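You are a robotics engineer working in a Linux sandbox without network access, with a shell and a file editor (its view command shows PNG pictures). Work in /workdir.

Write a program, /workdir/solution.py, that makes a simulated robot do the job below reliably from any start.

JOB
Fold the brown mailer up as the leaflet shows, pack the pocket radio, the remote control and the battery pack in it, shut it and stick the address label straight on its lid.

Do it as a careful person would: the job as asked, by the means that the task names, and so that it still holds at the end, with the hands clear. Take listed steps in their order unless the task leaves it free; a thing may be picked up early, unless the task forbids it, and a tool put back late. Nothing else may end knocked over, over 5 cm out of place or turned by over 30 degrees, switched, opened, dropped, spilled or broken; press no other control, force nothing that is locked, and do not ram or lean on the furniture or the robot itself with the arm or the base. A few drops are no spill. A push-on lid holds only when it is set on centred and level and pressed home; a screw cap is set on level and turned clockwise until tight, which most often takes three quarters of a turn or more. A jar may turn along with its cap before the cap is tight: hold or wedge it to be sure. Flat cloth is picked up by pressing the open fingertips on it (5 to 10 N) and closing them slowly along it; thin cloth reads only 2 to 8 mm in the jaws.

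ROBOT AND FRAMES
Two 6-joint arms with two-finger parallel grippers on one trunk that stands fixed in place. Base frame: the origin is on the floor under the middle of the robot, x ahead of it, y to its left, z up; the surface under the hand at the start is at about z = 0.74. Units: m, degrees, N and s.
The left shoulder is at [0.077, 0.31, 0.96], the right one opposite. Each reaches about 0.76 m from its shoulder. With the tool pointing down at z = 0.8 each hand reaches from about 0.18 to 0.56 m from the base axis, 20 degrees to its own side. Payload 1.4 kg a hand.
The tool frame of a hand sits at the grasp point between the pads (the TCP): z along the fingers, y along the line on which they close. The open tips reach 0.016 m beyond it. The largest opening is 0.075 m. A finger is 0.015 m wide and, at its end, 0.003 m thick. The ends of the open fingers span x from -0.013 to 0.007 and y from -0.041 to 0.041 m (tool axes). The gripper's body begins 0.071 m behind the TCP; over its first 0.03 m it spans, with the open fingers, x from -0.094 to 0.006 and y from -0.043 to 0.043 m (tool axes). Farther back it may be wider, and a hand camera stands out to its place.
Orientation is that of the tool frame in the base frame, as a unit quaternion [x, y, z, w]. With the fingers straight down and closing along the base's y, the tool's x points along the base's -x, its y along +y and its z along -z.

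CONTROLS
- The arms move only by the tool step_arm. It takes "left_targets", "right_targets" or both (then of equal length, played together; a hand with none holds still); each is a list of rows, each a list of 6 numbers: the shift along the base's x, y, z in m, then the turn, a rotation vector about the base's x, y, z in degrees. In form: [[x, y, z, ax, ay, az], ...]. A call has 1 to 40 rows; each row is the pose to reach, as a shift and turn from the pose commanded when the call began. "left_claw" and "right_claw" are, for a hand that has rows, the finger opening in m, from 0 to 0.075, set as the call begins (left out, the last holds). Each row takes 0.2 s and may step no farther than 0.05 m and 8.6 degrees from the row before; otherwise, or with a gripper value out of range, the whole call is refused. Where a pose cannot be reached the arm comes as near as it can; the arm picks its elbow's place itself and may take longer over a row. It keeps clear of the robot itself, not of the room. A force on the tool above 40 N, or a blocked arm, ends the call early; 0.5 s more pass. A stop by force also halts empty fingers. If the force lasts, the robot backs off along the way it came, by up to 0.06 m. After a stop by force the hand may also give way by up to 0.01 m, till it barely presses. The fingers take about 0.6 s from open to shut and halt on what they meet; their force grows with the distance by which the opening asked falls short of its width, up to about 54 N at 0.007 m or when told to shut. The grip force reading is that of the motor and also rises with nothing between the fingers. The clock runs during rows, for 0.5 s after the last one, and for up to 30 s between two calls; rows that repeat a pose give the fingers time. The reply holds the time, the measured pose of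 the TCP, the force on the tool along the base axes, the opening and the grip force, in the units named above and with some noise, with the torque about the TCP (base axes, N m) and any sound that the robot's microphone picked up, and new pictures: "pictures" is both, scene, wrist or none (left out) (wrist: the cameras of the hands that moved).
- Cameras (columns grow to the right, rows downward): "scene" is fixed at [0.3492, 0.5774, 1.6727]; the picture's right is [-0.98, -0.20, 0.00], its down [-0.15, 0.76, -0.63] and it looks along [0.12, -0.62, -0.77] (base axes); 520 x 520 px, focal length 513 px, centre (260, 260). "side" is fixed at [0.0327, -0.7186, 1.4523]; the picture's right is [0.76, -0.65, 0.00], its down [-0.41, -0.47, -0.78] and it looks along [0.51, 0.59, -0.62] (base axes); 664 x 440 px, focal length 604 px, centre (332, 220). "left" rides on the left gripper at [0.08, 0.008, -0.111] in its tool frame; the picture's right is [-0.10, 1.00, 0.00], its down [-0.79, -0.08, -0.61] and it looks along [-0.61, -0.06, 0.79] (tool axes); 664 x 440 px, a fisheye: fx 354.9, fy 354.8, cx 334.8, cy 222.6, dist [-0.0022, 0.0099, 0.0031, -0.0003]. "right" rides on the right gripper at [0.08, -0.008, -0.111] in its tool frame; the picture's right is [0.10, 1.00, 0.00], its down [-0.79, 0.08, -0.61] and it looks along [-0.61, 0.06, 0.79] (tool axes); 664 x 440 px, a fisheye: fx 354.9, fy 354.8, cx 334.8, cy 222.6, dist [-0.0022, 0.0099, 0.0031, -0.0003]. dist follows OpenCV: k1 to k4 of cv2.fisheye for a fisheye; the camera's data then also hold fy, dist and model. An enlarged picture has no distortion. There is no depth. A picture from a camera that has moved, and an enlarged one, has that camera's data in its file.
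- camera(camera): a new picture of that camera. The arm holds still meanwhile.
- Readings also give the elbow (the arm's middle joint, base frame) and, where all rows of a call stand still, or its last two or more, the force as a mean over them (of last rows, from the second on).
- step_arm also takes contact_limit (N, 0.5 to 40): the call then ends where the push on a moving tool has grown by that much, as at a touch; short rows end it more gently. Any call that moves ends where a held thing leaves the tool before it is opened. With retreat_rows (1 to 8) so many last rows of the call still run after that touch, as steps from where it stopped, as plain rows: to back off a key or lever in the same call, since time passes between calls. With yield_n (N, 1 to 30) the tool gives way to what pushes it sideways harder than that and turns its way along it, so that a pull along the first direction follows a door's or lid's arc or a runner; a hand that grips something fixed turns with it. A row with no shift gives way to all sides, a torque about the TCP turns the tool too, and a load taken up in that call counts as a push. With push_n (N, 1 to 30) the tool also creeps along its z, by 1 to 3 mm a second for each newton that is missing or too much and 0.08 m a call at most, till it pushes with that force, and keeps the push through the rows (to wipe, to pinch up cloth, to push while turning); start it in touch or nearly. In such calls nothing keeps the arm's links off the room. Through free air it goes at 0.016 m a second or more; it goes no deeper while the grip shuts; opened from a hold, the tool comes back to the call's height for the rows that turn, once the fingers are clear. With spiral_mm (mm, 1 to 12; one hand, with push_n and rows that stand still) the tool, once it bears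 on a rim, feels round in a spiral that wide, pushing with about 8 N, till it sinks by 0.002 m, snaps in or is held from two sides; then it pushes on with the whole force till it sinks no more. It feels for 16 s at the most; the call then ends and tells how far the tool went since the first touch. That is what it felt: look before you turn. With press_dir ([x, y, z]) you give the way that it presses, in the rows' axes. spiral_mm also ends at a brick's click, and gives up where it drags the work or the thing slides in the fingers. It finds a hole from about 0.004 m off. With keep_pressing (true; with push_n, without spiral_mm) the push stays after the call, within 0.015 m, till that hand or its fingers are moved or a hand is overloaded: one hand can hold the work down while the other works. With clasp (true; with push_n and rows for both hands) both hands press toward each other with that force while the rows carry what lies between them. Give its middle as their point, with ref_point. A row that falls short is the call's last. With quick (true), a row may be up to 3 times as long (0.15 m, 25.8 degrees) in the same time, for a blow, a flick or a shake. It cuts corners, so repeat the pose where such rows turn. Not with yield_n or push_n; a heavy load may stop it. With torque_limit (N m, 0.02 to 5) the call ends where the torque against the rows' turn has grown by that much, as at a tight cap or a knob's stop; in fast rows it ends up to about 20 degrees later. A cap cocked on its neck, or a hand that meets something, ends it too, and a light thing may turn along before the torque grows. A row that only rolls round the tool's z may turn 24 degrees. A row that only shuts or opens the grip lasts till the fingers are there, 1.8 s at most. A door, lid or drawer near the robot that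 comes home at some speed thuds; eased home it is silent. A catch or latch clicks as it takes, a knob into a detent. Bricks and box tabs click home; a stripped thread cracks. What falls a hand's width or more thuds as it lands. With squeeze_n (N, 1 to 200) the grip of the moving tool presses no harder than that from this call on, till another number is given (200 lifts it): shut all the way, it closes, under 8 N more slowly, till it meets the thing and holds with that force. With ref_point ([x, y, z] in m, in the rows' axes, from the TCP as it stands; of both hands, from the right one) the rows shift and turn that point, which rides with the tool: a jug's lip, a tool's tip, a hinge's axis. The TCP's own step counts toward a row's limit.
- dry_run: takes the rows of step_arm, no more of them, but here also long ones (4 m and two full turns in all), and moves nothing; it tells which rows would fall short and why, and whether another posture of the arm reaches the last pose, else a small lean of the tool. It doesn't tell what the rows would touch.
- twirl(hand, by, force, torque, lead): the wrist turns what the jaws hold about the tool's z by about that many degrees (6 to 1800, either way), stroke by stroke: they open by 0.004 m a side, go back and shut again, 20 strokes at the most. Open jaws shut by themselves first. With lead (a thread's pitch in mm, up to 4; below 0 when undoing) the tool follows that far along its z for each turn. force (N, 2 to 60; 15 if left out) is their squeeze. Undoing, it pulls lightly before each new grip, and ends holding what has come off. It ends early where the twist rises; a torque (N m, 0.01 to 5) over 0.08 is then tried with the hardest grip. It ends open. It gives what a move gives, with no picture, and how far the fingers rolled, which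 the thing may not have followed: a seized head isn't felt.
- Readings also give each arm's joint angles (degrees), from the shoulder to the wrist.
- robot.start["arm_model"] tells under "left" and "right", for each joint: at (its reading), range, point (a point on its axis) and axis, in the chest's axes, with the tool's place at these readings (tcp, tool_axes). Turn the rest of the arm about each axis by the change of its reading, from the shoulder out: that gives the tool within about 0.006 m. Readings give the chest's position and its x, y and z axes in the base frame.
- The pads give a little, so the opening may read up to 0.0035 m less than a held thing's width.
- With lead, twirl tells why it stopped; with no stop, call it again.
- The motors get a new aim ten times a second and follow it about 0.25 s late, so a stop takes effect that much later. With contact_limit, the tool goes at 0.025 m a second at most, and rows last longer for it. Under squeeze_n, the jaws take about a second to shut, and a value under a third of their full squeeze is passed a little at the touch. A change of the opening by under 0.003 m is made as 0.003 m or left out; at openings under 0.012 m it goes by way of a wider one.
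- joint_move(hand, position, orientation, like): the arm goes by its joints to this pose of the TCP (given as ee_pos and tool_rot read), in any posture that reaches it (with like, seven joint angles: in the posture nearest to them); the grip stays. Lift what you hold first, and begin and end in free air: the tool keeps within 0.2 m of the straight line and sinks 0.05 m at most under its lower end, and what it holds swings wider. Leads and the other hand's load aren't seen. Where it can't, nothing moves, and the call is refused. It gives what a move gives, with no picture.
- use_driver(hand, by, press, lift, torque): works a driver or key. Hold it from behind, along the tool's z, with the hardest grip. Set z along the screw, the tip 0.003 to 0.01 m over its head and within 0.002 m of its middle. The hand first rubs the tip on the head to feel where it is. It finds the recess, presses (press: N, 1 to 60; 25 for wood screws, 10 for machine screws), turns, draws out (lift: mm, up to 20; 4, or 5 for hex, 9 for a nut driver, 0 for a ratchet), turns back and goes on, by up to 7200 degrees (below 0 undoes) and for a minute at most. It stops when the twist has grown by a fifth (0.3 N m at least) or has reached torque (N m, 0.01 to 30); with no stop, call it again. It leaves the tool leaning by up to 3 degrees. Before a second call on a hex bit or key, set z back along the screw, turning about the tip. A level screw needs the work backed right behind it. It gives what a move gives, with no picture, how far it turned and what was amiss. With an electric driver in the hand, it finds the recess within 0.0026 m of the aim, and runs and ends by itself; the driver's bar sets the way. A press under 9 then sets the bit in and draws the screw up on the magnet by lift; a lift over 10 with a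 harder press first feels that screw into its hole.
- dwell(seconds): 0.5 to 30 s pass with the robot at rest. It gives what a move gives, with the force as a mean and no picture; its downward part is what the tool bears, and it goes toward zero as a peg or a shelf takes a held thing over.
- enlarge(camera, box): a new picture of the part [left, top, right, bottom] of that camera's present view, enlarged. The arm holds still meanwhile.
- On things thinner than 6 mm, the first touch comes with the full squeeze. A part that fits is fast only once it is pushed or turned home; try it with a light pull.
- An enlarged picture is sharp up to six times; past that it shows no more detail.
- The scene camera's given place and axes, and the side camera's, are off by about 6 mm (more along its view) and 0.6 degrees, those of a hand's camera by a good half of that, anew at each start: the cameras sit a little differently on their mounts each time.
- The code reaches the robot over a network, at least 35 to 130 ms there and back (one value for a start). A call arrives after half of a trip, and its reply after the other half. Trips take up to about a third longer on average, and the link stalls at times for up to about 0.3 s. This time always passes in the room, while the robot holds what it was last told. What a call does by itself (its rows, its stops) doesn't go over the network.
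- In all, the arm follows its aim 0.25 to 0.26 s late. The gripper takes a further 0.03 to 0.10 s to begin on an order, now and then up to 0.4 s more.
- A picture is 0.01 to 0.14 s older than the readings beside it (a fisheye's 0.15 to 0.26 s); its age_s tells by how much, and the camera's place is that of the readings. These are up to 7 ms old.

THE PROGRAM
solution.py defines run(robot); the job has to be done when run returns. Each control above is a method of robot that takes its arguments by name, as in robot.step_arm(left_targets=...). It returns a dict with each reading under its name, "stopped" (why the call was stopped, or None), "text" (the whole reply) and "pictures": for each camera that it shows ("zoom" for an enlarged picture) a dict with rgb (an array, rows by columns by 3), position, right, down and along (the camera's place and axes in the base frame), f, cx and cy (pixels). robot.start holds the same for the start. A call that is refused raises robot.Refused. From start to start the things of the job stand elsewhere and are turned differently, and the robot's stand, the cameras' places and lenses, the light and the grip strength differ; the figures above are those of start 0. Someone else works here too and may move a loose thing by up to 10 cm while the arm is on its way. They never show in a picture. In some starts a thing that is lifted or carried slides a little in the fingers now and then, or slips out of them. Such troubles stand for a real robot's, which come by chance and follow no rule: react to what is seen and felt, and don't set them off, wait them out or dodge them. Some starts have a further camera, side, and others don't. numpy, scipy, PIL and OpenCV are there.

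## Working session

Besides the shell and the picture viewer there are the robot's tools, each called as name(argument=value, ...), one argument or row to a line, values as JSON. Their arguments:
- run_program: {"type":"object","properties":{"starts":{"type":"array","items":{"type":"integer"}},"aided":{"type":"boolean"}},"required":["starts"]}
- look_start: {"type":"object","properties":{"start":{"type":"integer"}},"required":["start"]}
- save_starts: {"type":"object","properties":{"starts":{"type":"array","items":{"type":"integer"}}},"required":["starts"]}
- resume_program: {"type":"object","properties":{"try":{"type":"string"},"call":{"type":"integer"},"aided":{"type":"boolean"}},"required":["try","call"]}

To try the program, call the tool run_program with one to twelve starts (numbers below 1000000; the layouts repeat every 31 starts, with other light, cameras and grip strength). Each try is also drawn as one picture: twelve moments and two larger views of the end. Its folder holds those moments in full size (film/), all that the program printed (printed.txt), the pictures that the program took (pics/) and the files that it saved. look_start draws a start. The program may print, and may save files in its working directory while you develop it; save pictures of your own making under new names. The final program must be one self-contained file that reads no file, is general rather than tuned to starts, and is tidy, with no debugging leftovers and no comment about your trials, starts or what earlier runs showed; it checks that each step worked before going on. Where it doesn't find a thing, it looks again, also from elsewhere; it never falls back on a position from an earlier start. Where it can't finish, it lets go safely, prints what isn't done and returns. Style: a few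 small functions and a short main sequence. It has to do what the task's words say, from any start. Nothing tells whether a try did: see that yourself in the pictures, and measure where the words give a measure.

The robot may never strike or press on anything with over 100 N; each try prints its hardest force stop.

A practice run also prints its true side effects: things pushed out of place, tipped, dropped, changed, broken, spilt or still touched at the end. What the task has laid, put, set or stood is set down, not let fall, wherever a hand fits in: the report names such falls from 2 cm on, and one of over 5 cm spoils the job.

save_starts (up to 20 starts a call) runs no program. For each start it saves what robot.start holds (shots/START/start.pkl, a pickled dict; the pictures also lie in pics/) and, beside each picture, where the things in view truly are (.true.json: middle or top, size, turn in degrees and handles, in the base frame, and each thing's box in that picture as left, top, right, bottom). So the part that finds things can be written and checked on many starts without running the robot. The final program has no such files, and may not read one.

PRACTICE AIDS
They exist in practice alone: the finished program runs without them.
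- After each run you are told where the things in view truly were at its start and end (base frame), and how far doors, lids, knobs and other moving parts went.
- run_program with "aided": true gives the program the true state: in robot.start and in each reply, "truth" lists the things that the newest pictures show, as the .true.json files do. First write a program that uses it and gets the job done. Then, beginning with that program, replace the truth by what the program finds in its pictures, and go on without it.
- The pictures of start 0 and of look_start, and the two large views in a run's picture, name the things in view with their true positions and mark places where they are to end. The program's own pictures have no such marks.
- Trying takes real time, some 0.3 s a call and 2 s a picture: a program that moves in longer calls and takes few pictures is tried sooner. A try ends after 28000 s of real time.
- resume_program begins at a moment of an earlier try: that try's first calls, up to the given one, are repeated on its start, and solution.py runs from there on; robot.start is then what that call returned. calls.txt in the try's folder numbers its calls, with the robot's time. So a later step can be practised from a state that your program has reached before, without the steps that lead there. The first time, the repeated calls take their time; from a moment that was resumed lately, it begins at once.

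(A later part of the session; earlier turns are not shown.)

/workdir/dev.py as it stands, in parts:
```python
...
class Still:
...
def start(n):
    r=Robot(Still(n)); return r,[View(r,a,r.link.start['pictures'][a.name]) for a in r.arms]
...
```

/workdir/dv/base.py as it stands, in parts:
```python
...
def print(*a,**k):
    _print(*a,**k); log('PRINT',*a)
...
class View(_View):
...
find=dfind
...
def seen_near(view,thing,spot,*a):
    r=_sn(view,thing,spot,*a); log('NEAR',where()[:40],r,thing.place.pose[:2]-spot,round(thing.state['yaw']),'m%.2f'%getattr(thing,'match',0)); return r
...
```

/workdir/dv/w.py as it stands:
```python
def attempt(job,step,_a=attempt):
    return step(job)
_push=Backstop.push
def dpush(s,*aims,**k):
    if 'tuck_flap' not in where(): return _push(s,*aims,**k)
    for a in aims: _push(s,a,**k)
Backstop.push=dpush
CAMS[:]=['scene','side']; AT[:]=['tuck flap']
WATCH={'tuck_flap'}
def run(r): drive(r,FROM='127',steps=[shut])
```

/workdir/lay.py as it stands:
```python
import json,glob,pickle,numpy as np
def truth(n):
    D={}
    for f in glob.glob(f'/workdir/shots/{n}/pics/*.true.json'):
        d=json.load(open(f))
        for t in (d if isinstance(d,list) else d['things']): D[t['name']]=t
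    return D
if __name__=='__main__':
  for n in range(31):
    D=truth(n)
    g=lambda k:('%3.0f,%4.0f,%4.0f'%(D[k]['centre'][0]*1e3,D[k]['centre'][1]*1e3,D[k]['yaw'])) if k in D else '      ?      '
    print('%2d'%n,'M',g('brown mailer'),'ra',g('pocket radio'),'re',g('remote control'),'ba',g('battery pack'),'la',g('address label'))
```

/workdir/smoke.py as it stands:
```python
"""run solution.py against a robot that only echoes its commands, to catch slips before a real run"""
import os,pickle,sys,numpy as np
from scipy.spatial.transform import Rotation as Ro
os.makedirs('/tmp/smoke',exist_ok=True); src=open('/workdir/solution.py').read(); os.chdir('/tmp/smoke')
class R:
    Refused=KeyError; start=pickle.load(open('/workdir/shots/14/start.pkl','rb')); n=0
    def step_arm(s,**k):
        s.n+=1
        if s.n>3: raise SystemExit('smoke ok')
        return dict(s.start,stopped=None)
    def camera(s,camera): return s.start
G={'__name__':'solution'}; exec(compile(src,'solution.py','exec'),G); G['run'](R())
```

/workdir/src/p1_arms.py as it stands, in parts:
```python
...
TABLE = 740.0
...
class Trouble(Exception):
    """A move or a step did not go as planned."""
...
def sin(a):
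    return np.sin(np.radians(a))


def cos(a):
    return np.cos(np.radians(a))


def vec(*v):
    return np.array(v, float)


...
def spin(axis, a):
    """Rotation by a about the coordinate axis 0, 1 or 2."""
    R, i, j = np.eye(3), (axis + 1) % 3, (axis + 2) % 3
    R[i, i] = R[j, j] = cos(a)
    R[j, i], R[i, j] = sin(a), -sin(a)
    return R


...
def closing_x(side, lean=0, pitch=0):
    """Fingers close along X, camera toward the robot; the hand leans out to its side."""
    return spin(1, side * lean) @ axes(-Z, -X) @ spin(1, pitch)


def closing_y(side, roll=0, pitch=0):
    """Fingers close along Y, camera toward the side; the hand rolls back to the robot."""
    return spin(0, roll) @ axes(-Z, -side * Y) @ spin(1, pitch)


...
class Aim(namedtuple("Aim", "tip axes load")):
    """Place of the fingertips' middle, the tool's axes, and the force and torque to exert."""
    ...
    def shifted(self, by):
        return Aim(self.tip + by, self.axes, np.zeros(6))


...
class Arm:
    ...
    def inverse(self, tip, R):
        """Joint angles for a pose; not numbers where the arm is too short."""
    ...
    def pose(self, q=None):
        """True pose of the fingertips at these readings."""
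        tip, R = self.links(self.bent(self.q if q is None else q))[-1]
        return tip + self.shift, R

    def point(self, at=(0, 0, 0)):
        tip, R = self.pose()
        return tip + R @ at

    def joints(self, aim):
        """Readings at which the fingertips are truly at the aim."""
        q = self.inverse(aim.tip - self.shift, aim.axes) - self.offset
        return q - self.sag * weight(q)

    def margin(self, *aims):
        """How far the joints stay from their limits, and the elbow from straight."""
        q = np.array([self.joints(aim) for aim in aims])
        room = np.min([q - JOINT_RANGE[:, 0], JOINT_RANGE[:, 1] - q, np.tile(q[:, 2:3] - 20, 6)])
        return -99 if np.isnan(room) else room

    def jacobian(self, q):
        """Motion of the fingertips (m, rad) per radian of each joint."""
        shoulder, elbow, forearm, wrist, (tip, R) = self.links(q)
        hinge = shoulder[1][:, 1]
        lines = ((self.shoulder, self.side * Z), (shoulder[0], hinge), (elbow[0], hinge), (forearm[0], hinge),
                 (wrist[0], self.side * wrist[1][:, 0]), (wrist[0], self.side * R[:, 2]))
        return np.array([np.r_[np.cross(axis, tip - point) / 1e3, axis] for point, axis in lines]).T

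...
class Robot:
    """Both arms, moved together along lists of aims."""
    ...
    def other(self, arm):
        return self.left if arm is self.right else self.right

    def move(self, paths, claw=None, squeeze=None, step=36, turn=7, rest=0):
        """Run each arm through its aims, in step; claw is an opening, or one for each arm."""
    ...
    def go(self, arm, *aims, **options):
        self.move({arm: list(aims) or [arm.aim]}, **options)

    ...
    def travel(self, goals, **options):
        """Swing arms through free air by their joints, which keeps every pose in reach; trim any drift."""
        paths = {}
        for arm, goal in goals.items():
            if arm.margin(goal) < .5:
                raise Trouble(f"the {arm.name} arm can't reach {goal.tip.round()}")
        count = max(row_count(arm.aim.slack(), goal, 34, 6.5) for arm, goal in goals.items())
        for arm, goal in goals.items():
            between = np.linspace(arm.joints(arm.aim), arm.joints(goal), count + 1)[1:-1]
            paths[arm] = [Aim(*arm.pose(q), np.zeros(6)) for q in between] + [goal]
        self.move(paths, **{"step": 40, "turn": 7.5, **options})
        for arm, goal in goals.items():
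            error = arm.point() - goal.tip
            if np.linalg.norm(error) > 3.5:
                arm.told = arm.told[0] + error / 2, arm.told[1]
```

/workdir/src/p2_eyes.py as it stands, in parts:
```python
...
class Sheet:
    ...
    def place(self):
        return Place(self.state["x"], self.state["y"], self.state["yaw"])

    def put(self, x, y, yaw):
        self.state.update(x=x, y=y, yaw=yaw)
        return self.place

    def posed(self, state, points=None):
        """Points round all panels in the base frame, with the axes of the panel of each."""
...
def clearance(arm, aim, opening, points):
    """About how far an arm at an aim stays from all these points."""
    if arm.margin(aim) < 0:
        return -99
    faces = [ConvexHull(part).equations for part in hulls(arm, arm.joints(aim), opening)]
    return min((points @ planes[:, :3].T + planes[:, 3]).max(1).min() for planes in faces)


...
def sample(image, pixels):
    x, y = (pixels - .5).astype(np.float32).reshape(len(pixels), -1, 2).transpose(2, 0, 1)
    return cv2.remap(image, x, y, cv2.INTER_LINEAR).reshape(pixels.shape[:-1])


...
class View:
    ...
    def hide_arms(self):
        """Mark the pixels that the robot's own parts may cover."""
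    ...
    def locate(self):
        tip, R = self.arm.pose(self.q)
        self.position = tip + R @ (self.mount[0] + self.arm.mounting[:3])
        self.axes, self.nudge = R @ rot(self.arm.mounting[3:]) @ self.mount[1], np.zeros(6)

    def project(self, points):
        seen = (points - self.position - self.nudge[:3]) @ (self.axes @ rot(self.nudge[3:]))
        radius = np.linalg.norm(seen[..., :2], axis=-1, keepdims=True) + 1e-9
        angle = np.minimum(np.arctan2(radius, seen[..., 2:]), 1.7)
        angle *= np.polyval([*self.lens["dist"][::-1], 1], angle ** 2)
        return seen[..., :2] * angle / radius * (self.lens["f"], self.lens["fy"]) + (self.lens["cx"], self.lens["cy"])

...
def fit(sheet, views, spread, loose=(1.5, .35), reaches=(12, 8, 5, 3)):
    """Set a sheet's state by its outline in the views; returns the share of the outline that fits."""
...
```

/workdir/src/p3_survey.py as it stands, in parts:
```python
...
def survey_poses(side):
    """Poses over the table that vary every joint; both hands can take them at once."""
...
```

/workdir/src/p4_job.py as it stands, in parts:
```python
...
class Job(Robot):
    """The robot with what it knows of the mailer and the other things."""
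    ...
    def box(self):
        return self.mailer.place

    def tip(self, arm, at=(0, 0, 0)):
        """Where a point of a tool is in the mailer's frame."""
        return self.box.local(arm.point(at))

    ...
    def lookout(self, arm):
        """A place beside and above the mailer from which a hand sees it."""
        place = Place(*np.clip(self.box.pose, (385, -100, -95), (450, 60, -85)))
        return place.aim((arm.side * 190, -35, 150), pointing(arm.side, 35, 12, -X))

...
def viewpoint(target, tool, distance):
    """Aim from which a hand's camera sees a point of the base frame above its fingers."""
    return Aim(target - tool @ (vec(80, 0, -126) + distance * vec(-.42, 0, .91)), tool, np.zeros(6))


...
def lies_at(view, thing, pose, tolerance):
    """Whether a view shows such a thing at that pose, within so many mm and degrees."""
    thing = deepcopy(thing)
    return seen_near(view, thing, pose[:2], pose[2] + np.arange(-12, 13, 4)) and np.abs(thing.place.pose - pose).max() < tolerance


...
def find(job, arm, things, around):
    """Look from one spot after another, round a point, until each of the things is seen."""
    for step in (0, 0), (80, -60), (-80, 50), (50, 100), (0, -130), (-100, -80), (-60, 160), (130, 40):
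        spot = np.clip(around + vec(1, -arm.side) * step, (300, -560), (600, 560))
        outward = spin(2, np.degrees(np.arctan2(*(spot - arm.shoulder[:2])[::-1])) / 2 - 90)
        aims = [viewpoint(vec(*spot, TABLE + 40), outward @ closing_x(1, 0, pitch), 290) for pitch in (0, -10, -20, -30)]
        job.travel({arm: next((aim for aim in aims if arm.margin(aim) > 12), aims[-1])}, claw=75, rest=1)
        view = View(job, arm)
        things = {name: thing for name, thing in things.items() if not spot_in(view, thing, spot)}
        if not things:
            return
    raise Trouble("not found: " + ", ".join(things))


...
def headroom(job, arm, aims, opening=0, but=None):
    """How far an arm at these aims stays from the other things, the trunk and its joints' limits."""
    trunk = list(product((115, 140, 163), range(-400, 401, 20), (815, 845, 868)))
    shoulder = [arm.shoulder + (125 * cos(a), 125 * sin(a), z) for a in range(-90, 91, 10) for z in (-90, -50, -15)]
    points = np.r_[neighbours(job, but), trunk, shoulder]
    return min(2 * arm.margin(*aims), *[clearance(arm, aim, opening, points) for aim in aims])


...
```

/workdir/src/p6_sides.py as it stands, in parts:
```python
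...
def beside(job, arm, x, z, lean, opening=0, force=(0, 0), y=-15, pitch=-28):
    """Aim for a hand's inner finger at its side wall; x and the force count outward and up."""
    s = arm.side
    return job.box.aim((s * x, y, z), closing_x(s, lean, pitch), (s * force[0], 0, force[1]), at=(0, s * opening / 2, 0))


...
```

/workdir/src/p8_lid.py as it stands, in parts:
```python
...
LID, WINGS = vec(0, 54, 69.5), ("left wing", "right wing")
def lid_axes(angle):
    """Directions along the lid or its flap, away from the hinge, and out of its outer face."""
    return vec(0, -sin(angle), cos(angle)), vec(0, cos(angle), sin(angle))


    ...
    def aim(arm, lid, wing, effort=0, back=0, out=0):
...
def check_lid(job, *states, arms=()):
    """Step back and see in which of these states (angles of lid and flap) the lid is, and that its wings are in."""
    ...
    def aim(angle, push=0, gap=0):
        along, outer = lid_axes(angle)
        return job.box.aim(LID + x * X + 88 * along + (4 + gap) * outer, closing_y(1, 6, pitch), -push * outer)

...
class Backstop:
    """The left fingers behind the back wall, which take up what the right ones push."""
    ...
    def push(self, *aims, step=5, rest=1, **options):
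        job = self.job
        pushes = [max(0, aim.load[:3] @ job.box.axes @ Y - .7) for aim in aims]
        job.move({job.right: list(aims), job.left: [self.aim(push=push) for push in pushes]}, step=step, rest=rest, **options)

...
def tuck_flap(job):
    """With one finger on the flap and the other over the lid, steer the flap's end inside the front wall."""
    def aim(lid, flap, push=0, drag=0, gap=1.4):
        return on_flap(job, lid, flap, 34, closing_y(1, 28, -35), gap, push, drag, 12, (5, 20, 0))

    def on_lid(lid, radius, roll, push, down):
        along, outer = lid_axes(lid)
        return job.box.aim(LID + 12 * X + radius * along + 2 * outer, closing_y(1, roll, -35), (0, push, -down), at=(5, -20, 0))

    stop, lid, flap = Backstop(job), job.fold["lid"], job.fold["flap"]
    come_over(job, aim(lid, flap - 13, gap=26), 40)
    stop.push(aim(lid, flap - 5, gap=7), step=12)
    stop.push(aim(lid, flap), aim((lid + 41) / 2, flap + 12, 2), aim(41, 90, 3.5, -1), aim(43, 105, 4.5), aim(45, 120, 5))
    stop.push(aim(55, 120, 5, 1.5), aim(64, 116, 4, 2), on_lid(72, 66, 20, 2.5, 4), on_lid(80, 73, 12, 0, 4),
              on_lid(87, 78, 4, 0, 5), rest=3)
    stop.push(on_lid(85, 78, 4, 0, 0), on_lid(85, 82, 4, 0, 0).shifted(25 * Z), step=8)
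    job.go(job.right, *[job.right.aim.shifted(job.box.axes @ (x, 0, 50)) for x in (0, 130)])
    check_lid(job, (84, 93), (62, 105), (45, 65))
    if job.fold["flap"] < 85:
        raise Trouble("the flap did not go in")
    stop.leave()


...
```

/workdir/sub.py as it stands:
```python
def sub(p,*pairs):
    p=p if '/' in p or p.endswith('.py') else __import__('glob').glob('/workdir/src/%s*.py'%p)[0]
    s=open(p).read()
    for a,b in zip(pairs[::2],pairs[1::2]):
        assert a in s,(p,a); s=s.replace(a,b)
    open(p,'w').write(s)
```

```bash
cd /workdir; ./lw 129_start3 474 520 | sed -E 's/ (fr|ba|[LR](frea|baea|ou|to|in))=[^ ]*//g; s/ L\[0 58 50\]//; s/ [LR]wi=[^ ]*//g'
```

```text
 #475 push:1611 R[8 -21 130]>[11 -22 127] f[-1 6 -3] s4>[2 57 49] f[-1 -3 1] s4 |tufl@[-0.2 -34.2 116] fl=108 li=45 [2 -1 -2]
 #477 push:1611 R[8 -14 123]>[12 -14 125] f[-3 8 -4] s6>[2 57 49] f[-2 -5 1] s5 |tufl@[0.7 -27.3 113] fl=122 li=45 [2 -1 -2]
 #479 push:1611 R[8 -20 108]>[14 -16 109] f[-1 6 -4] s3>[2 57 49] f[-2 -5 1] s5 |tufl@[0.2 -31.3 101] fl=125 li=54 [2 -1 -2]
 #481 push:1611 R[8 -25 93]>[13 -19 97] f[-1 3 -3] s6>[1 57 50] f[-1 -4 1] s2 |tufl@[-0.1 -33.2 91] fl=127 li=60 [2 -1 -2]
 #483 push:1611 R[8 -28 88]>[10 -23 90] f[1 0 -3] s7>[1 57 50] f[-1 -2 1] s1 |tufl@[0.6 -36.3 77] fl=125 li=69 [2 -1 -2]
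 #485 push:1611 R[8 -38 83]>[8 -26 90] f[1 -4 -3] s7>[1 58 50] f[-1 0 0] s3 |tufl@[0.5 -37.3 74] fl=123 li=71 [2 -1 -2]
 #487 push:1611 R[8 -44 77]>[7 -24 93] f[-1 -4 -7] s12>[1 60 50] f[-1 -1 0] s3 |tufl@[0.3 -38.3 77] fl=121 li=70 [1 -1 -2]
 #489 push:1611 R[8 -44 80]>[5 -25 97] f[0 -3 -2] s5>[1 60 50] f[-1 -1 0] s1 |tufl@[-0.1 -39.2 79] fl=120 li=67 [1 -2 -1]
 #491 push:1611 R[8 -48 105]>[9 -44 106] f[1 -1 1] s2>[1 59 50] f[-1 -1 0] s2 |tufl@[-0.3 -47.1 79] fl=106 li=67 [7 -1 1]
 #493 tuck_flap:1665 R[138 -48 155]>[139 -49 152] f[1 -1 2] s3 |tufl@[-0.3 -47.1 79] li=67 fl=105 [7 -1 1]
 #495 check_lid:1571 R[190 -36 150]>[190 -36 151] f[0 0 0] s2 |tufl@[-0.3 -47.1 79] li=67 fl=105 [7 -1 1]
LOOK 4 #497 check_lid:1572 m0.95 0.7s [412.2 -5 -84.8] > [408.2 -4.5 -86.1] err [3.2 -0.5 -0.1] li=84>69(67)~1 fl=93>96(105)~1
 #498 leave:1614 L[-200 75 140]>[-200 74 138] f[0 1 1] s2 |tufl@[-0.3 -47.1 79] li=67 fl=105 [3 -0 -0]
 #500 come_over:1579 R[150 -18 148]>[151 -18 147] f[0 0 0] s2 
 #501 come_over:1580 R[0 -18 128]>[1 -18 128] f[0 0 0] s3 
 #502 press_lid:1590 R[0 -34 74]>[1 -34 71] f[1 -1 -9] s12 
 #503 press_lid:1591 R[0 -5 141]>[1 -6 140] f[0 0 1] s4 
 #504 press_lid:1592 R[130 -5 165]>[131 -6 164] f[0 0 0] s1 
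 #505 check_lid:1571 L[-190 -35 150]>[-189 -36 149] f[-1 0 0] s2 R[190 -35 150]>[191 -35 148] f[0 0 0] s2 
LOOK 5 #507 check_lid:1572 m0.88 1.3s [408.2 -4.5 -86.1] > [409.1 -5.5 -86.3] err [4.1 -1.5 -0.3] li=91>113(91)~0
MARK 8 call 508 t 830.7 real 116 pics 28
PRINT all done 508 calls
```

```bash
cd /workdir; cat > /tmp/e.py <<'E'
from sub import sub
sub('p8','''    def on_lid(lid, radius, roll, push, down):
        along, outer = lid_axes(lid)
        return job.box.aim(LID + 12 * X + radius * along + 2 * outer, closing_y(1, roll, -35), (0, push, -down), at=(5, -20, 0))

    stop, lid, flap = Backstop(job), job.fold["lid"], job.fold["flap"]
''','''    def low(y, z, push=0, down=0):
        return job.box.aim((8, y, z), closing_y(1, 22, -35), (0, push, -down))

    stop, lid, flap = Backstop(job), job.fold["lid"], job.fold["flap"]
''','''    stop.push(aim(55, 120, 5, 1.5), aim(64, 116, 4, 2), on_lid(72, 66, 20, 2.5, 4), on_lid(80, 73, 12, 0, 4),
              on_lid(87, 78, 4, 0, 5), rest=3)
    stop.push(on_lid(85, 78, 4, 0, 0), on_lid(85, 82, 4, 0, 0).shifted(25 * Z), step=8)
    job.go(job.right, *[job.right.aim.shifted(job.box.axes @ (x, 0, 50)) for x in (0, 130)])
    check_lid(job, (84, 93), (62, 105), (45, 65))
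''','''    stop.push(aim(55, 120, 5, 1.5), aim(64, 116, 4, 2), low(-26, 82, 2.5, 5), rest=3)
    stop.push(low(-25, 88), claw={job.right: 66}, step=12, rest=3)
    job.go(job.right, low(-32, 108), low(-40, 150), low(-40, 160).shifted(job.box.axes @ (130, 0, 0)), step=20)
    check_lid(job, (67, 105), (50, 72))
''')
E
python3 /tmp/e.py; sed -i 's/^Backstop.push=dpush/#Backstop.push=dpush/' dv/w.py; ./b w
```

```text
1946 solution.py
```

resume_program(
  try="127_start3",
  call=422,
  aided=true,
)

```text
start 3: the program ran to its end; ended at 821 s after 68 calls; force stops 0; side effects: none; picture: runs/130_start3/film.png
truly, at the start (base frame, m): brown mailer middle [0.389, -0.014, 0.741], turned -63.0 degrees; pocket radio middle [0.342, 0.296, 0.748], turned -126.0 degrees; brown mailer inside top [0.392, -0.012, 0.743], turned -63.0 degrees; remote control middle [0.447, 0.323, 0.748], turned -91.0 degrees; battery pack middle [0.548, 0.296, 0.748], turned -84.0 degrees; address label middle [0.487, -0.308, 0.815], turned -94.0 degrees; brown mailer left inner wall middle [0.295, 0.17, 0.741], turned to 0.0 degrees (shut 90.0, open 0.0); brown mailer left wall top middle [0.311, 0.137, 0.741], turned to 0.0 degrees (shut 90.0, open 0.0); brown mailer left outer wall middle [0.328, 0.104, 0.741], turned to -0.0 degrees (shut 90.0, open 0.0); brown mailer left back ear middle [0.412, 0.131, 0.741], turned to 0.0 degrees (shut 90.0, open 0.0); brown mailer left front ear middle [0.258, 0.052, 0.741], turned to -0.0 degrees (shut 90.0, open 0.0); brown mailer left lid wing middle [0.493, 0.165, 0.741], turned to 0.0 degrees (shut 90.0, open 0.0); label feeder middle [0.525, -0.31, 0.777], turned -94.0 degrees; duster middle [0.495, -0.572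, 0.761], its own corners [[0.571, -0.52, 0.741], [0.575, -0.598, 0.741], [0.419, -0.607, 0.741], [0.524, -0.53, 0.768]], 23% lying open; brown mailer back wall middle [0.467, 0.026, 0.741], turned to -0.0 degrees (shut 90.0, open 0.0); brown mailer right front ear middle [0.366, -0.159, 0.741], turned to -0.0 degrees (shut 90.0, open 0.0)
truly, at the end (base frame, m): brown mailer middle [0.411, -0.006, 0.741], turned -82.0 degrees; pocket radio middle [0.418, -0.002, 0.751], turned 99.0 degrees; brown mailer inside top [0.415, -0.005, 0.743], turned -82.0 degrees; remote control middle [0.419, -0.003, 0.767], turned -82.0 degrees; battery pack middle [0.42, 0.001, 0.782], turned -83.0 degrees; address label middle [0.487, -0.308, 0.815], turned -94.0 degrees; brown mailer left wall top middle [0.398, 0.088, 0.81], turned to 85.3 degrees (shut 90.0, open 0.0); brown mailer right wall top middle [0.424, -0.1, 0.81], turned to 86.2 degrees (shut 90.0, open 0.0); brown mailer left outer wall middle [0.397, 0.092, 0.776], turned to 89.6 degrees (shut 90.0, open 0.0); brown mailer right outer wall middle [0.424, -0.104, 0.776], turned to 89.6 degrees (shut 90.0, open 0.0); brown mailer left lid wing middle [0.401, 0.081, 0.782], turned to 89.1 degrees (shut 90.0, open 0.0); brown mailer left inner wall middle [0.398, 0.085, 0.777], turned to 94.1 degrees (shut 90.0, open 0.0); brown mailer right lid wing middle [0.425, -0.092, 0.782], turned to 89.1 degrees (shut 90.0, open 0.0); brown mailer right inner wall middle [0.423, -0.097, 0.777], turned to 93.2 degrees (shut 90.0, open 0.0); label feeder middle [0.525, -0.31, 0.777], turned -94.0 degrees; brown mailer lid middle [0.411, -0.006, 0.807], turned to 91.5 degrees (shut 90.0, open 0.0)
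truly, parts that move: brown mailer left inner wall turns from 90 (shut) to 0 (open) degrees: 0 at the start, 0 to 94.1 on the way, 94.1 at the end; brown mailer left wall top turns from 90 (shut) to 0 (open) degrees: 0 at the start, 0 to 85.3 on the way, 85.3 at the end; brown mailer left outer wall turns from 90 (shut) to 0 (open) degrees: -0 at the start, -0 to 90.4 on the way, 89.6 at the end; brown mailer left back ear turns from 90 (shut) to 0 (open) degrees: 0 at the start, 0 to 0 on the way, 0 at the end; brown mailer left front ear turns from 90 (shut) to 0 (open) degrees: -0 at the start, -0 to -0 on the way, -0 at the end; brown mailer left lid wing turns from 90 (shut) to 0 (open) degrees: 0 at the start, 0 to 101.6 on the way, 89.1 at the end; brown mailer back wall turns from 90 (shut) to 0 (open) degrees: -0 at the start, -0 to 91.1 on the way, 91 at the end; brown mailer right front ear turns from 90 (shut) to 0 (open) degrees: -0 at the start, -0 to 90 on the way, 89.5 at the end
all done 490 calls
```

```bash
cd /workdir; ./lw 130_start3 460 520 | sed -E 's/ (fr|ba|[LR](frea|baea|ou|to|in))=[^ ]*//g; s/ L\[0 58 50\]//; s/ [LR]wi=[^ ]*//g'
```

```text
 #461 __init__:1603>[1 59 48] f[-1 0 1] s4 |li=43 [1 -1 -0]
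 #463 come_over:1579 R[158 -42 196]>[160 -42 196] f[0 0 -1] s2 |li=43 [1 -1 -0]
 #465 come_over:1580 R[8 -42 176]>[9 -42 175] f[0 0 0] s3 |tufl@[-0.8 -47.3 135] fl=66 li=43 [1 -1 -0]
 #467 push:1611 R[8 -39 153]>[10 -39 152] f[-1 1 -1] s1>[0 59 48] f[-1 0 1] s4 |tufl@[-0.8 -47.3 135] fl=66 li=43 [1 -1 -0]
 #469 push:1611 R[8 -14 123]>[11 -12 125] f[-2 7 -3] s7>[1 57 48] f[-2 -5 1] s3 |tufl@[-0.5 -25.2 114] fl=125 li=44 [2 -1 -1]
 #471 push:1611 R[8 -26 82]>[10 -24 83] f[0 2 -5] s8>[1 58 49] f[-1 -2 1] s2 |tufl@[-0.1 -36.3 67] fl=125 li=75 [2 -1 -1]
 #473 push:1611 R[8 -25 88]>[9 -23 88] f[1 -1 1] s3>[0 58 49] f[-1 0 0] s2 |tufl@[0.1 -49.5 68] li=73 fl=102 [2 -1 -1]
 #475 tuck_flap:1663 R[138 -40 160]>[138 -40 161] f[0 0 0] s1 |tufl@[0.1 -49.5 69] li=73 fl=102 [2 -1 -1]
 #477 check_lid:1571 R[189 -41 150]>[190 -42 151] f[0 0 0] s3 |tufl@[0.1 -49.5 69] li=73 fl=102 [2 -1 -1]
LOOK 4 #479 check_lid:1572 m0.95 0.5s [413.2 -7.2 -83.2] > [413 -8 -82] err [2 -2 0] li=67>75(73)~1 fl=105>100(102)~5
 #480 leave:1614 L[-200 75 140]>[-201 73 138] f[0 0 1] s3 |tufl@[0.1 -49.5 69] li=73 fl=102 [2 -2 0]
 #482 come_over:1579 R[150 -23 140]>[151 -24 140] f[0 0 1] s2 
 #483 come_over:1580 R[0 -23 120]>[0 -24 120] f[0 0 -1] s2 
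 #484 press_lid:1590 R[0 -34 74]>[1 -35 71] f[0 0 -10] s12 
 #485 press_lid:1591 R[0 -5 141]>[1 -6 141] f[0 0 0] s3 
 #486 press_lid:1592 R[130 -5 165]>[132 -6 163] f[1 -1 2] s2 
 #487 check_lid:1571 L[-192 -25 150]>[-191 -26 150] f[0 0 0] s2 R[188 -45 150]>[189 -46 148] f[0 0 0] s2 
LOOK 5 #489 check_lid:1572 m0.88 1.3s [413 -8 -82] > [415.1 -7.6 -82.2] err [4.1 -1.6 -0.2] li=91>111(92)~0
MARK 8 call 490 t 821.1 real 104 pics 19
PRINT all done 490 calls
```

```bash
cd /workdir; sed -n 80,130p dry.py; grep -n "def beside" -A8 src/p6_sides.py; cat src/p3_survey.py | sed -n 1,25p
```

```text
G['View']=lambda *a:None; G['calibrate']=lambda *a:None; G['table_edge']=lambda v:EDGE; G['search']=G['fit']=G['spot_in']=lambda *a,**k:1
try: exec(open('/workdir/dryfix.py').read())
except FileNotFoundError: pass
EDGES=pickle.load(open('/workdir/edges.pkl','rb'))
args=[a for a in sys.argv[1:] if a[0]!='-']; opt=[a[1:] for a in sys.argv[1:] if a[0]=='-']
for N in list(map(int,args)) or range(31):
    job=Job(Still(N)); job.link.Refused=KeyError; D=truth(N); job.rows=job.calls=0; job.calls0=999; EDGE=EDGES[N]
    for n,t in {'brown mailer':job.mailer,'address label':job.label,**job.items}.items(): t.put(D[n]['centre'][0]*1e3,D[n]['centre'][1]*1e3,D[n]['yaw'])
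    for step in STEPS:
        try: step(job)
        except Trouble as e: note(step.__name__,'TROUBLE '+str(e)[:30],0); break
        if step is STEPS[0]: job.calls0=job.calls+20
        if 'pose' in opt: print(N if step is STEPS[0] else '',job.box.pose.round().astype(int),end='\n' if step is STEPS[-1] else '')
print('calls',job.calls,'rows',job.rows)
if opt and opt[0][:4]=='dump': pickle.dump(dict(REP),open('/tmp/dry%s.pkl'%opt[0][4],'wb')); sys.exit()
for (w,what),d in REP.items():
    if opt and not any(o in w for o in opt): continue
    v=sorted(d.items(),key=lambda x:x[1]); print(w,what,'n=%d'%len(v),' '.join('%d:%d'%x for x in v[:4]))
5:def beside(job, arm, x, z, lean, opening=0, force=(0, 0), y=-15, pitch=-28):
6-    """Aim for a hand's inner finger at its side wall; x and the force count outward and up."""
7-    s = arm.side
8-    return job.box.aim((s * x, y, z), closing_x(s, lean, pitch), (s * force[0], 0, force[1]), at=(0, s * opening / 2, 0))
9-
10-
11-def back_axes(angle):
12-    """Directions up the back wall and out of its inner face."""
13-    return vec(0, cos(angle), sin(angle)), vec(0, -sin(angle), cos(angle))


# ---------------------------------------------------------------- calibration

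STAGE = Place(370, -45, -90)
SEEN_TIPS = np.array([[4, -39.2, -1], [4, 39.2, -1]])    # ends of the open fingers as a camera shows them
ARM_SPREAD = np.r_[.8, 1.2, 1.2, 3, 2, 2, [2] * 3, [.3] * 3, 10, 7, 4, .4, .3, .5]


def survey_poses(side):
    """Poses over the table that vary every joint; both hands can take them at once."""
    return [STAGE.aim((side * x, y, z), tool) for x, y, z, tool in (
        (130, -30, 190, closing_x(side, 15, -5)),
        (110, 30, 130, closing_x(side, 50, -10)),
        (115, 70, 125, closing_y(side, -12, -32)),
        (120, -60, 125, closing_y(side, -10, -15)),
        (125, 20, 135, closing_y(side, 38, -15)),
        (120, -10, 125, closing_x(side, 20, -35)),
        (130, -20, 140, closing_x(side, 8, 12)))]


def fingertip_pixels(views):
    """Where the open fingers end in a hand's pictures: the top of what is dark in all of them."""
    light, (tip, R) = np.exp(np.max([view.light for view in views], 0)), views[-1].arm.pose(views[-1].q)
    ends = []
```

```bash
cd /workdir; grep -n "viewpoint\|find(\|lies_at\|seen_near" src/*.py dryfix.py smoke.py | cut -c1-170; sed -n 158,275p src/p8_lid.py; cat dryfix.py
```

```text
src/p4_job.py:89:def viewpoint(target, tool, distance):
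src/p4_job.py:94:def seen_near(view, thing, spot, yaws, reach=(130, 130)):
src/p4_job.py:102:def lies_at(view, thing, pose, tolerance):
src/p4_job.py:105:    return seen_near(view, thing, pose[:2], pose[2] + np.arange(-12, 13, 4)) and np.abs(thing.place.pose - pose).max() < tolerance
src/p4_job.py:110:    if not seen_near(view, thing, spot, range(*thing.yaws, 4), (200, 260)):
src/p4_job.py:120:def find(job, arm, things, around):
src/p4_job.py:125:        aims = [viewpoint(vec(*spot, TABLE + 40), outward @ closing_x(1, 0, pitch), 290) for pitch in (0, -10, -20, -30)]
src/p4_job.py:142:    find(job, job.left, job.items, vec(470, 290))
src/p4_job.py:143:    find(job, job.right, {"address label": job.label}, vec(510, -410))
src/p7_pack.py:69:    if not seen_near(View(job, arm), thing, before[:2], before[2] + np.arange(-12, 13, 4)) or np.abs(thing.place.pose - before).max() > 12:
src/p7_pack.py:125:    return seen_near(view, thing, job.box.pose[:2], range(-180, 0, 4)) and (abs(job.box.local(thing.place.origin)) < (70, 35, 1)).all()
src/p7_pack.py:134:            find(job, job.left, {name: thing}, thing.place.pose[:2])
src/p8_lid.py:206:    if not lies_at(View(job, arm), job.label, job.label.place.pose, 12):
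src/p8_lid.py:219:    return lies_at(View(job, arm), Sheet.plain("white", 100, 91, LABEL_SPOT[2]), label_place(job).pose, 25)
src/p8_lid.py:239:    find(job, job.right, {"address label": job.label}, job.label.place.pose[:2])
dryfix.py:28:G['keep']=G['log']=lambda *a:None; G['label_on_lid']=lambda job,a:job.tip(job.other(a))[2]<100 or 'press_label' in where(); G['lies_at']=lambda *a:True; G['s
    job.expect("lid", 91, 0)
    job.expect("flap", 89, 0)


# ---------------------------------------------------------------- the label

PEEL = (10, 0), (20, 2), (25, 10), (25, 20), (25, 35), (15, 55), (0, 100)      # tilt and lift
LABEL_SPOT = vec(20, 0, 70.5)


def corner_aim(job, arm, pitch, tilt=0, up=0, back=0):
    """Aim for the fingers at the label's free corner, tilted about a line across the label."""
    turn = spin(1, -arm.side * tilt)
    return job.label.place.aim(turn @ (22 * arm.side, -33 - back, 6) + (20 * arm.side, 0, 75 + up),
                               turn @ closing_y(-arm.side, 68, pitch))


def laying_aim(place, arm, pitch, up=0, back=0):
    """Aim that lays a label, held by its corner, on a place."""
    return place.aim((42 * arm.side, -32 - back, 8.5 + up), closing_y(-arm.side, 60, pitch))


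def label_place(job):
    return Place(*job.box.base(LABEL_SPOT)[:2], job.fold["yaw"], TABLE + LABEL_SPOT[2])


def plan_label(job):
    """The hand and its pitch that peel the label most easily, and where the mailer should lie for them."""
    def peeling_room(arm, pitch):
        aims = [corner_aim(job, arm, pitch, *stage) for stage in ((0, 0, 22), (0, 70, 22), *PEEL[2::2])]
        return min(25, headroom(job, arm, aims, 26, "feeder")) - abs(pitch - 20) / 5 + 3 * arm.side

    def laying_room(pose):
        place = Place(*pose, TABLE + LABEL_SPOT[2])
        aims = [laying_aim(place, arm, pitch, *shift) for shift in ((0, 32), (0, 0), (90, 0))]
        card = job.mailer.posed(job.fold | dict(zip(("x", "y", "yaw"), pose)))[0]
        room = min(headroom(job, arm, aims, 8), clearance(arm, corner_aim(job, arm, pitch, 0, 0, 22), 26, card))
        return min(25, room) - np.abs(pose - vec(425, 0, -90)).sum() / 10

    arm, pitch = max(product(job.arms, range(-10, 51, 10)), key=lambda choice: peeling_room(*choice))
    return arm, pitch, max(product((430, 455), range(-30, 91, 30), -90 + arm.side * vec(10, 20, 30)), key=laying_room)


def peel_label(job, arm, pitch):
    """Pinch the corner that stands off the feeder and peel the label off from that end."""
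    aim, other = partial(corner_aim, job, arm, pitch), job.other(arm)
    job.travel({other: Place(300, -500 * other.side, -90).aim(220 * Z, closing_x(1))})
    job.travel({arm: aim(0, 70, 22)}, claw=26, rest=1)
    if not lies_at(View(job, arm), job.label, job.label.place.pose, 12):
        raise Trouble("the label is not where it was")
    job.go(arm, aim(0, 0, 22), step=15)
    job.go(arm, aim(), step=8)
    job.go(arm, claw=0, squeeze=200, rest=4)
    for stage in PEEL:
        job.go(arm, aim(*stage), step=4, turn=4, rest=2)
        if np.linalg.norm(arm.force()) > 9:
            job.go(arm, aim(), step=6)
            raise Trouble("the label would not peel off")


def label_on_lid(job, arm):
    return lies_at(View(job, arm), Sheet.plain("white", 100, 91, LABEL_SPOT[2]), label_place(job).pose, 25)


def dab(job, arm, spots):
    """Press on one spot of the label after another, and stay on the last; wiping would drag the mailer along."""
    aims = [label_place(job).aim((*spot, 0), closing_y(arm.side, -5, -38), (0, 0, -8)) for spot in spots]
    job.travel({arm: aims[0].shifted(50 * Z)}, claw=0)
    path = [stage for aim in aims for stage in (aim.shifted(10 * Z), aim.slack(), aim, aim, aim.slack(), aim.shifted(10 * Z))]
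    job.go(arm, *path[:-2], step=20, rest=1)


def lift_off(job, arm):
    job.go(arm, arm.aim.slack(), arm.aim.shifted(40 * Z), step=15)
    job.review()


def lay_label(job):
    """Bring the label to the lid and lower it once, since it sticks at a touch; pin it and let it go."""
    if label_on_lid(job, job.left):
        return
    find(job, job.right, {"address label": job.label}, job.label.place.pose[:2])
    arm, pitch, place = plan_label(job)
    other = job.other(arm)
    job.review()
    shift_box(job, place)
    peel_label(job, arm, pitch)

    def held(*shift):
        return laying_aim(label_place(job), arm, pitch, *shift)

    job.travel({arm: held(120, 20)})
    job.step_back(other)
    job.look(other)
    job.travel({arm: held(85)}, rest=4)
    job.go(arm, held(), step=5, rest=2)
    if not label_on_lid(job, other):
        raise Trouble("the label is not on the lid")
    dab(job, other, [(arm.side * x, y) for x, y in ((-38, 30), (-38, -10), (-8, 30))])
    job.go(arm, claw=8, rest=5)
    job.go(arm, held(0, 32), step=4)
    job.go(arm, held(40, 32), held(80))
    lift_off(job, other)


def press_label(job):
    """Press the label on all over, toward the corner by which it was held."""
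    arm = job.left if job.fold["yaw"] > -90 else job.right
    dab(job, arm, [(-arm.side * x, y) for x in range(-40, 41, 20) for y in (34, 0, -34)])
    lift_off(job, arm)
    if not label_on_lid(job, arm):
        raise Trouble("the label is not on the lid")
def _shut(job,a,st):
    if 'pick' in st: return job.held
    if 'peel_label' in st: return 0
    return 60 if 'pry_front' in st else 0 if 'press' in st else 8.5 if {'seat_tabs','hold_side','roll_inner'}&set(st) else 2
Job.shut_on=_shut
_bg=best_grasp
def _bg2(job,name):
    r=_bg(job,name); job.held=r[1][0] if r[1] else 0; return r
G['best_grasp']=_bg2
_stow=stow
def _stow2(job,name,level,across,pitch):
    return _stow(job,name,level,across,pitch)
G['stow']=_stow2
def _skip(job):
    job.edge=EDGE; job.mailer.put(max(395,EDGE+75),28,-90)
    for n in job.mailer.panels:
        if n not in('base','lid','flap') and 'wing' not in n: job.fold[n]=90
    job.fold['lid']=2
    for a in job.arms: a.aim=job.lookout(a); a.q=a.joints(a.aim)
    job.calls=-20
if '-late' in sys.argv: sys.argv.remove('-late'); STEPS[:6]=[_skip]
if '-g' in sys.argv:
    sys.argv.remove('-g'); _pick=pick
    def _pick2(job,name):
        room,aim,across,pitch=_bg(job,name); t=job.items[name].place
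        print(N,name[:6],t.pose,'room',round(room),'pitch',pitch,'cam',(t.axes.T@aim.axes[:,0]).round(2),'box',job.box.pose,job.left.joints(aim).round()); return _pick(job,name)
    G['pick']=_pick2
G['keep']=G['log']=lambda *a:None; G['label_on_lid']=lambda job,a:job.tip(job.other(a))[2]<100 or 'press_label' in where(); G['lies_at']=lambda *a:True; G['seen_near']=lambda v,t,spot,*a:t.put(*spot,t.state['yaw']) and True

_play=Robot.play
def _play2(job,rows,options):
    st=[f.name for f in traceback.extract_stack()]
    if 'carry' in st: options={}
    if 'fold_wings' in st and min(a.opening for a in job.arms)<3 and rows.keys()==set(job.arms):
        R=job.box.axes.T@rows[job.right][-1].axes; al=-R[:,2]*cos(28)-R[:,0]*sin(28); sp=R[:,0]*cos(28)-R[:,2]*sin(28)
        job.fold['lid']=np.degrees(np.arctan2(-al[1],al[2])); job.fold['left wing']=job.fold['right wing']=np.degrees(np.arccos(sp[0])); rows={a:p[-1:] for a,p in rows.items()}
    _play(job,rows,options)
Robot.play=_play2
def _skip2(job):
    _skip(job); job.items={}; job.mailer.put(max(395,EDGE+110),-25,-64)
    for a in job.arms: a.aim=job.lookout(a); a.q=a.joints(a.aim)
if '-later' in sys.argv: sys.argv.remove('-later'); STEPS[:7]=[_skip2]
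```

```bash
cd /workdir; cat > /tmp/e.py <<'E'
from sub import sub
sub('p1','''    def jacobian(self, q):''','''    def swing(self, goal, count):
        """Aims on the way to a goal, with all joints turning evenly."""
        between = np.linspace(self.joints(self.aim), self.joints(goal), count + 1)[1:-1]
        return [Aim(*self.pose(q), np.zeros(6)) for q in between] + [goal]

    def jacobian(self, q):''','''        paths = {}
        for arm, goal in goals.items():
            if arm.margin(goal) < .5:''','''        for arm, goal in goals.items():
            if arm.margin(goal) < .5:''','''        for arm, goal in goals.items():
            between = np.linspace(arm.joints(arm.aim), arm.joints(goal), count + 1)[1:-1]
            paths[arm] = [Aim(*arm.pose(q), np.zeros(6)) for q in between] + [goal]
        self.move(paths, **{"step": 40, "turn": 7.5, **options})''','''        self.move({arm: arm.swing(goal, count) for arm, goal in goals.items()}, **{"step": 40, "turn": 7.5, **options})''')
sub('p4','''def viewpoint(target, tool, distance):
    """Aim from which a hand's camera sees a point of the base frame above its fingers."""
    return Aim(target - tool @ (vec(80, 0, -126) + distance * vec(-.42, 0, .91)), tool, np.zeros(6))
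''','''def viewpoint(job, arm, spot):
    """An aim with a clear way to it, from which a hand sees a spot of the table above its fingers; or None."""
    outward, card = np.degrees(np.arctan2(*(spot - arm.shoulder[:2])[::-1])) / 2 - 90, job.mailer.posed(job.fold)[0]
    for turn, pitch in product((0, 45, 90), (0, -10, -20, -30)):
        tool = spin(2, outward + arm.side * turn) @ closing_x(1, 0, pitch)
        aim = Aim(vec(*spot, TABLE + 40) - tool @ (-42, 0, 138), tool, np.zeros(6))
        if headroom(job, arm, [aim], 75) > 24 and min(clearance(arm, at, 75, card) for at in arm.swing(aim, 6)) > 12:
            return aim
    return None
''','''    for step in (0, 0), (80, -60), (-80, 50), (50, 100), (0, -130), (-100, -80), (-60, 160), (130, 40):
        spot = np.clip(around + vec(1, -arm.side) * step, (300, -560), (600, 560))
        outward = spin(2, np.degrees(np.arctan2(*(spot - arm.shoulder[:2])[::-1])) / 2 - 90)
        aims = [viewpoint(vec(*spot, TABLE + 40), outward @ closing_x(1, 0, pitch), 290) for pitch in (0, -10, -20, -30)]
        job.travel({arm: next((aim for aim in aims if arm.margin(aim) > 12), aims[-1])}, claw=75, rest=1)
        view = View(job, arm)
        things = {name: thing for name, thing in things.items() if not spot_in(view, thing, spot)}
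''','''    for step in (0, 0), (80, -60), (-70, 40), (-160, -10), (50, 90), (-50, -110), (-90, 130), (130, 20), (-210, -70), (0, 170):
        spot = np.clip(around + vec(1, -arm.side) * step, (230, -600), (620, 600))
        if aim := viewpoint(job, arm, spot):
            job.travel({arm: aim}, claw=75, rest=1)
            view = View(job, arm)
            things = {name: thing for name, thing in things.items() if not spot_in(view, thing, spot)}
''','''    if not seen_near(view, thing, spot, range(*thing.yaws, 4), (200, 260)):''','''    if not seen_near(view, thing, spot, range(*thing.yaws, 4), 250):''','''reach=(130, 130)''','''reach=130''')
E
python3 /tmp/e.py; cat > /tmp/t1.py <<'E'
from dev import *
import dev
G=dev.__dict__
SZ={'remote control':(124,38,16),'pocket radio':(90,54,16),'battery pack':(52,30,16),'address label':(100,91,75)}
class V0(View):
    def __init__(s,job,arm):
        pic=job.link.start['pictures'][arm.name]; q=arm.q; arm.q=arm.inverse(*arm.read); super().__init__(job,arm,pic)
        s.q=arm.q=q; o=job.other(arm); s.in_way=(arm,q,75,3),(o,o.q,75,None); s.locate(); s.hide_arms(); job.n+=1
def trav(job,goals,**k):
    for a,g in goals.items(): a.aim=g; a.q=a.joints(g)
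Robot.travel=trav; G['View']=V0
def spot_in(view,thing,spot):
    if np.abs(thing.true.place.pose[:2]-spot).max()>250: return False
    return sample(view.clear,view.project(thing.true.posed(thing.true.state)[0])).mean()>.97
G['spot_in']=spot_in
rng=np.random.default_rng(0); R={}
for N in range(31):
    job=Job(Still(N)); D=truth(N); all_={'address label':job.label,**job.items}
    P=lambda n:vec(D[n]['centre'][0]*1e3,D[n]['centre'][1]*1e3,D[n]['yaw'])
    job.mailer.put(*P('brown mailer'))
    for n,t in all_.items(): t.true=deepcopy(t); t.true.put(*P(n))
    for a in job.arms: a.aim=survey_poses(a.side)[-1]; a.q=a.joints(a.aim)
    def go(key,arm,things,spot):
        job.n=0
        try: find(job,arm,things,spot); R.setdefault(key,[]).append(job.n)
        except Trouble as e: R.setdefault(key,[]).append(-job.n); print(N,key,e,[t.true.place.pose for t in things.values()])
    go('items',job.left,job.items,vec(470,290)); go('label',job.right,{'l':job.label},vec(510,-410))
    job.mailer.put(400,-25,-64)
    for n in job.mailer.panels:
        if n not in('base','lid','flap') and 'wing' not in n: job.fold[n]=90
    for n,t in all_.items(): t.put(*P(n))
    for n,t in job.items.items():
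        for k in range(3):
            for a in job.arms: a.aim=job.lookout(a); a.q=a.joints(a.aim)
            an=rng.uniform(0,360); t.true.put(*(P(n)+(k>0)*rng.uniform(40,100)*vec(cos(an),sin(an),0))); go('pack%d'%(k>0),job.left,{n:t},P(n)[:2])
import collections
for k,v in R.items(): print(k,sorted(collections.Counter(v).items()))
E
time python3 /tmp/t1.py
```

```text
items [(1, 3), (2, 3), (3, 12), (4, 12), (5, 1)]
label [(1, 7), (2, 3), (3, 5), (5, 7), (6, 4), (7, 5)]
pack0 [(1, 93)]
pack1 [(1, 148), (2, 23), (3, 10), (4, 4), (5, 1)]
real	0m26.961s
user	0m26.042s
sys	0m1.056s
```

```bash
cd /workdir; cat > /tmp/e.py <<'E'
from sub import sub
sub('p4','''def viewpoint(job, arm, spot):
    """An aim with a clear way to it, from which a hand sees a spot of the table above its fingers; or None."""''','''def viewpoint(job, arm, spot, height):
    """An aim with a clear way to it, from which a hand sees a thing at a spot above its fingers; or None."""''',
'vec(*spot, TABLE + 40) - tool @ (-42, 0, 138)','vec(*spot, TABLE + height + 25) - tool @ (-42, 0, 138)',
'viewpoint(job, arm, spot):\n            job','viewpoint(job, arm, spot, max(thing.height for thing in things.values())):\n            job',
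'vec(510, -410)','vec(480, -410)')
sub('p7','''    across, before = grasp[0], thing.place.pose
''','''    across = grasp[0]
''','''    if not seen_near(View(job, arm), thing, before[:2], before[2] + np.arange(-12, 13, 4)) or np.abs(thing.place.pose - before).max() > 12:
        thing.put(*before)
        raise Trouble(f"the {name} is not where it was")
''','''    view = View(job, arm)
    if not lies_at(view, thing, thing.place.pose, 15):
        raise Trouble(f"the {name} is not where it was")
    settle(view, thing)
''','''    job.go(arm, aim, step=5)
    job.go(arm, claw=0''','''    job.go(arm, aim, step=5)
    if arm.point()[2] > aim.tip[2] + 5:
        raise Trouble(f"a finger came down on the {name}")
    job.go(arm, claw=0''',
'''    def aims(*stages):
        return {arm: [beside(job, arm, x, z, 25, force=(-clamp, 0), y=2, pitch=-38) for x, z, clamp in stages] for arm in job.arms}

    for _ in range(4):
        if (abs(job.box.pose - place) < (9, 12, 4)).all():
            return
''','''    def aims(*stages):
        return {arm: [beside(job, arm, x, z, 25, 0, (-clamp, 0), *stance) for x, z, clamp in stages] for arm in job.arms}

    for _ in range(4):
        if (abs(job.box.pose - place) < (9, 12, 4)).all():
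            return
        for stance in (2, -38), (-14, -27), (-28, -16), (-40, -5):
            if min(headroom(job, arm, path) for arm, path in aims((140, 100, 0), (102, 36, 0)).items()) > 8:
                break
''')
sub('p4','''def seen_near(view''','''def settle(view, thing):
    """Correct a thing's place by a few millimetres."""
    thing.match = fit(thing, [view], {"x": 3, "y": 3, "yaw": 4}, (.5, .1), (5, 4, 3))


def seen_near(view''','''    thing.match = fit(thing, [view], {"x": 3, "y": 3, "yaw": 4}, (.5, .1), (5, 4, 3))
    return True''','''    settle(view, thing)
    return True''')
E
python3 /tmp/e.py; sed -i 's/vec(510,-410)/vec(480,-410)/' /tmp/t1.py; python3 /tmp/t1.py; cp /tmp/t1.py findtest.py
cat > /tmp/t2.py <<'E'
from dev import *
job=Job(Still(2)); job.items={}; job.label.put(600,-500,-90)
for n in job.mailer.panels:
    if n not in('base','lid','flap') and 'wing' not in n: job.fold[n]=90
job.fold['lid']=3
for pose in (400,-25,-64),(375,-25,-64),(355,-15,-65),(330,-15,-65),(355,0,-90),(330,0,-90),(305,0,-90),(340,0,-115):
    job.mailer.put(*pose); P=job.mailer.posed(job.fold)[0]; P=P[P[:,2]>TABLE+72]
    print(pose,[(min(round(headroom(job,a,[beside(job,a,x,z,25,0,(0,0),*st) for x,z in((140,100),(102,36))])) for a in job.arms),
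      min(round(clearance(a,beside(job,a,x,z,25,0,(0,0),*st),0,P)) for a in job.arms for x,z in((140,100),(115,36),(102,36)))) for st in((2,-38),(-14,-27),(-28,-16),(-40,-5))])
E
python3 /tmp/t2.py
```

```text
items [(1, 3), (2, 3), (3, 12), (4, 12), (5, 1)]
label [(1, 14), (2, 6), (3, 7), (5, 3), (6, 1)]
pack0 [(1, 93)]
pack1 [(1, 147), (2, 23), (3, 11), (4, 4), (5, 1)]
(400, -25, -64) [(16, 11), (16, 6), (14, 4), (26, 1)]
(375, -25, -64) [(3, 11), (-2, 6), (0, 4), (7, 1)]
(355, -15, -65) [(-5, 11), (-8, 6), (-15, 4), (-2, 1)]
(330, -15, -65) [(-16, 11), (-16, 6), (-14, 4), (-2, 1)]
(355, 0, -90) [(19, 11), (17, 6), (23, 4), (38, 1)]
(330, 0, -90) [(6, 11), (1, 6), (8, 4), (20, 1)]
(305, 0, -90) [(-8, 11), (-12, 6), (-11, 4), (0, 1)]
(340, 0, -115) [(-9, 11), (-10, 6), (-11, 4), (-1, 1)]
```

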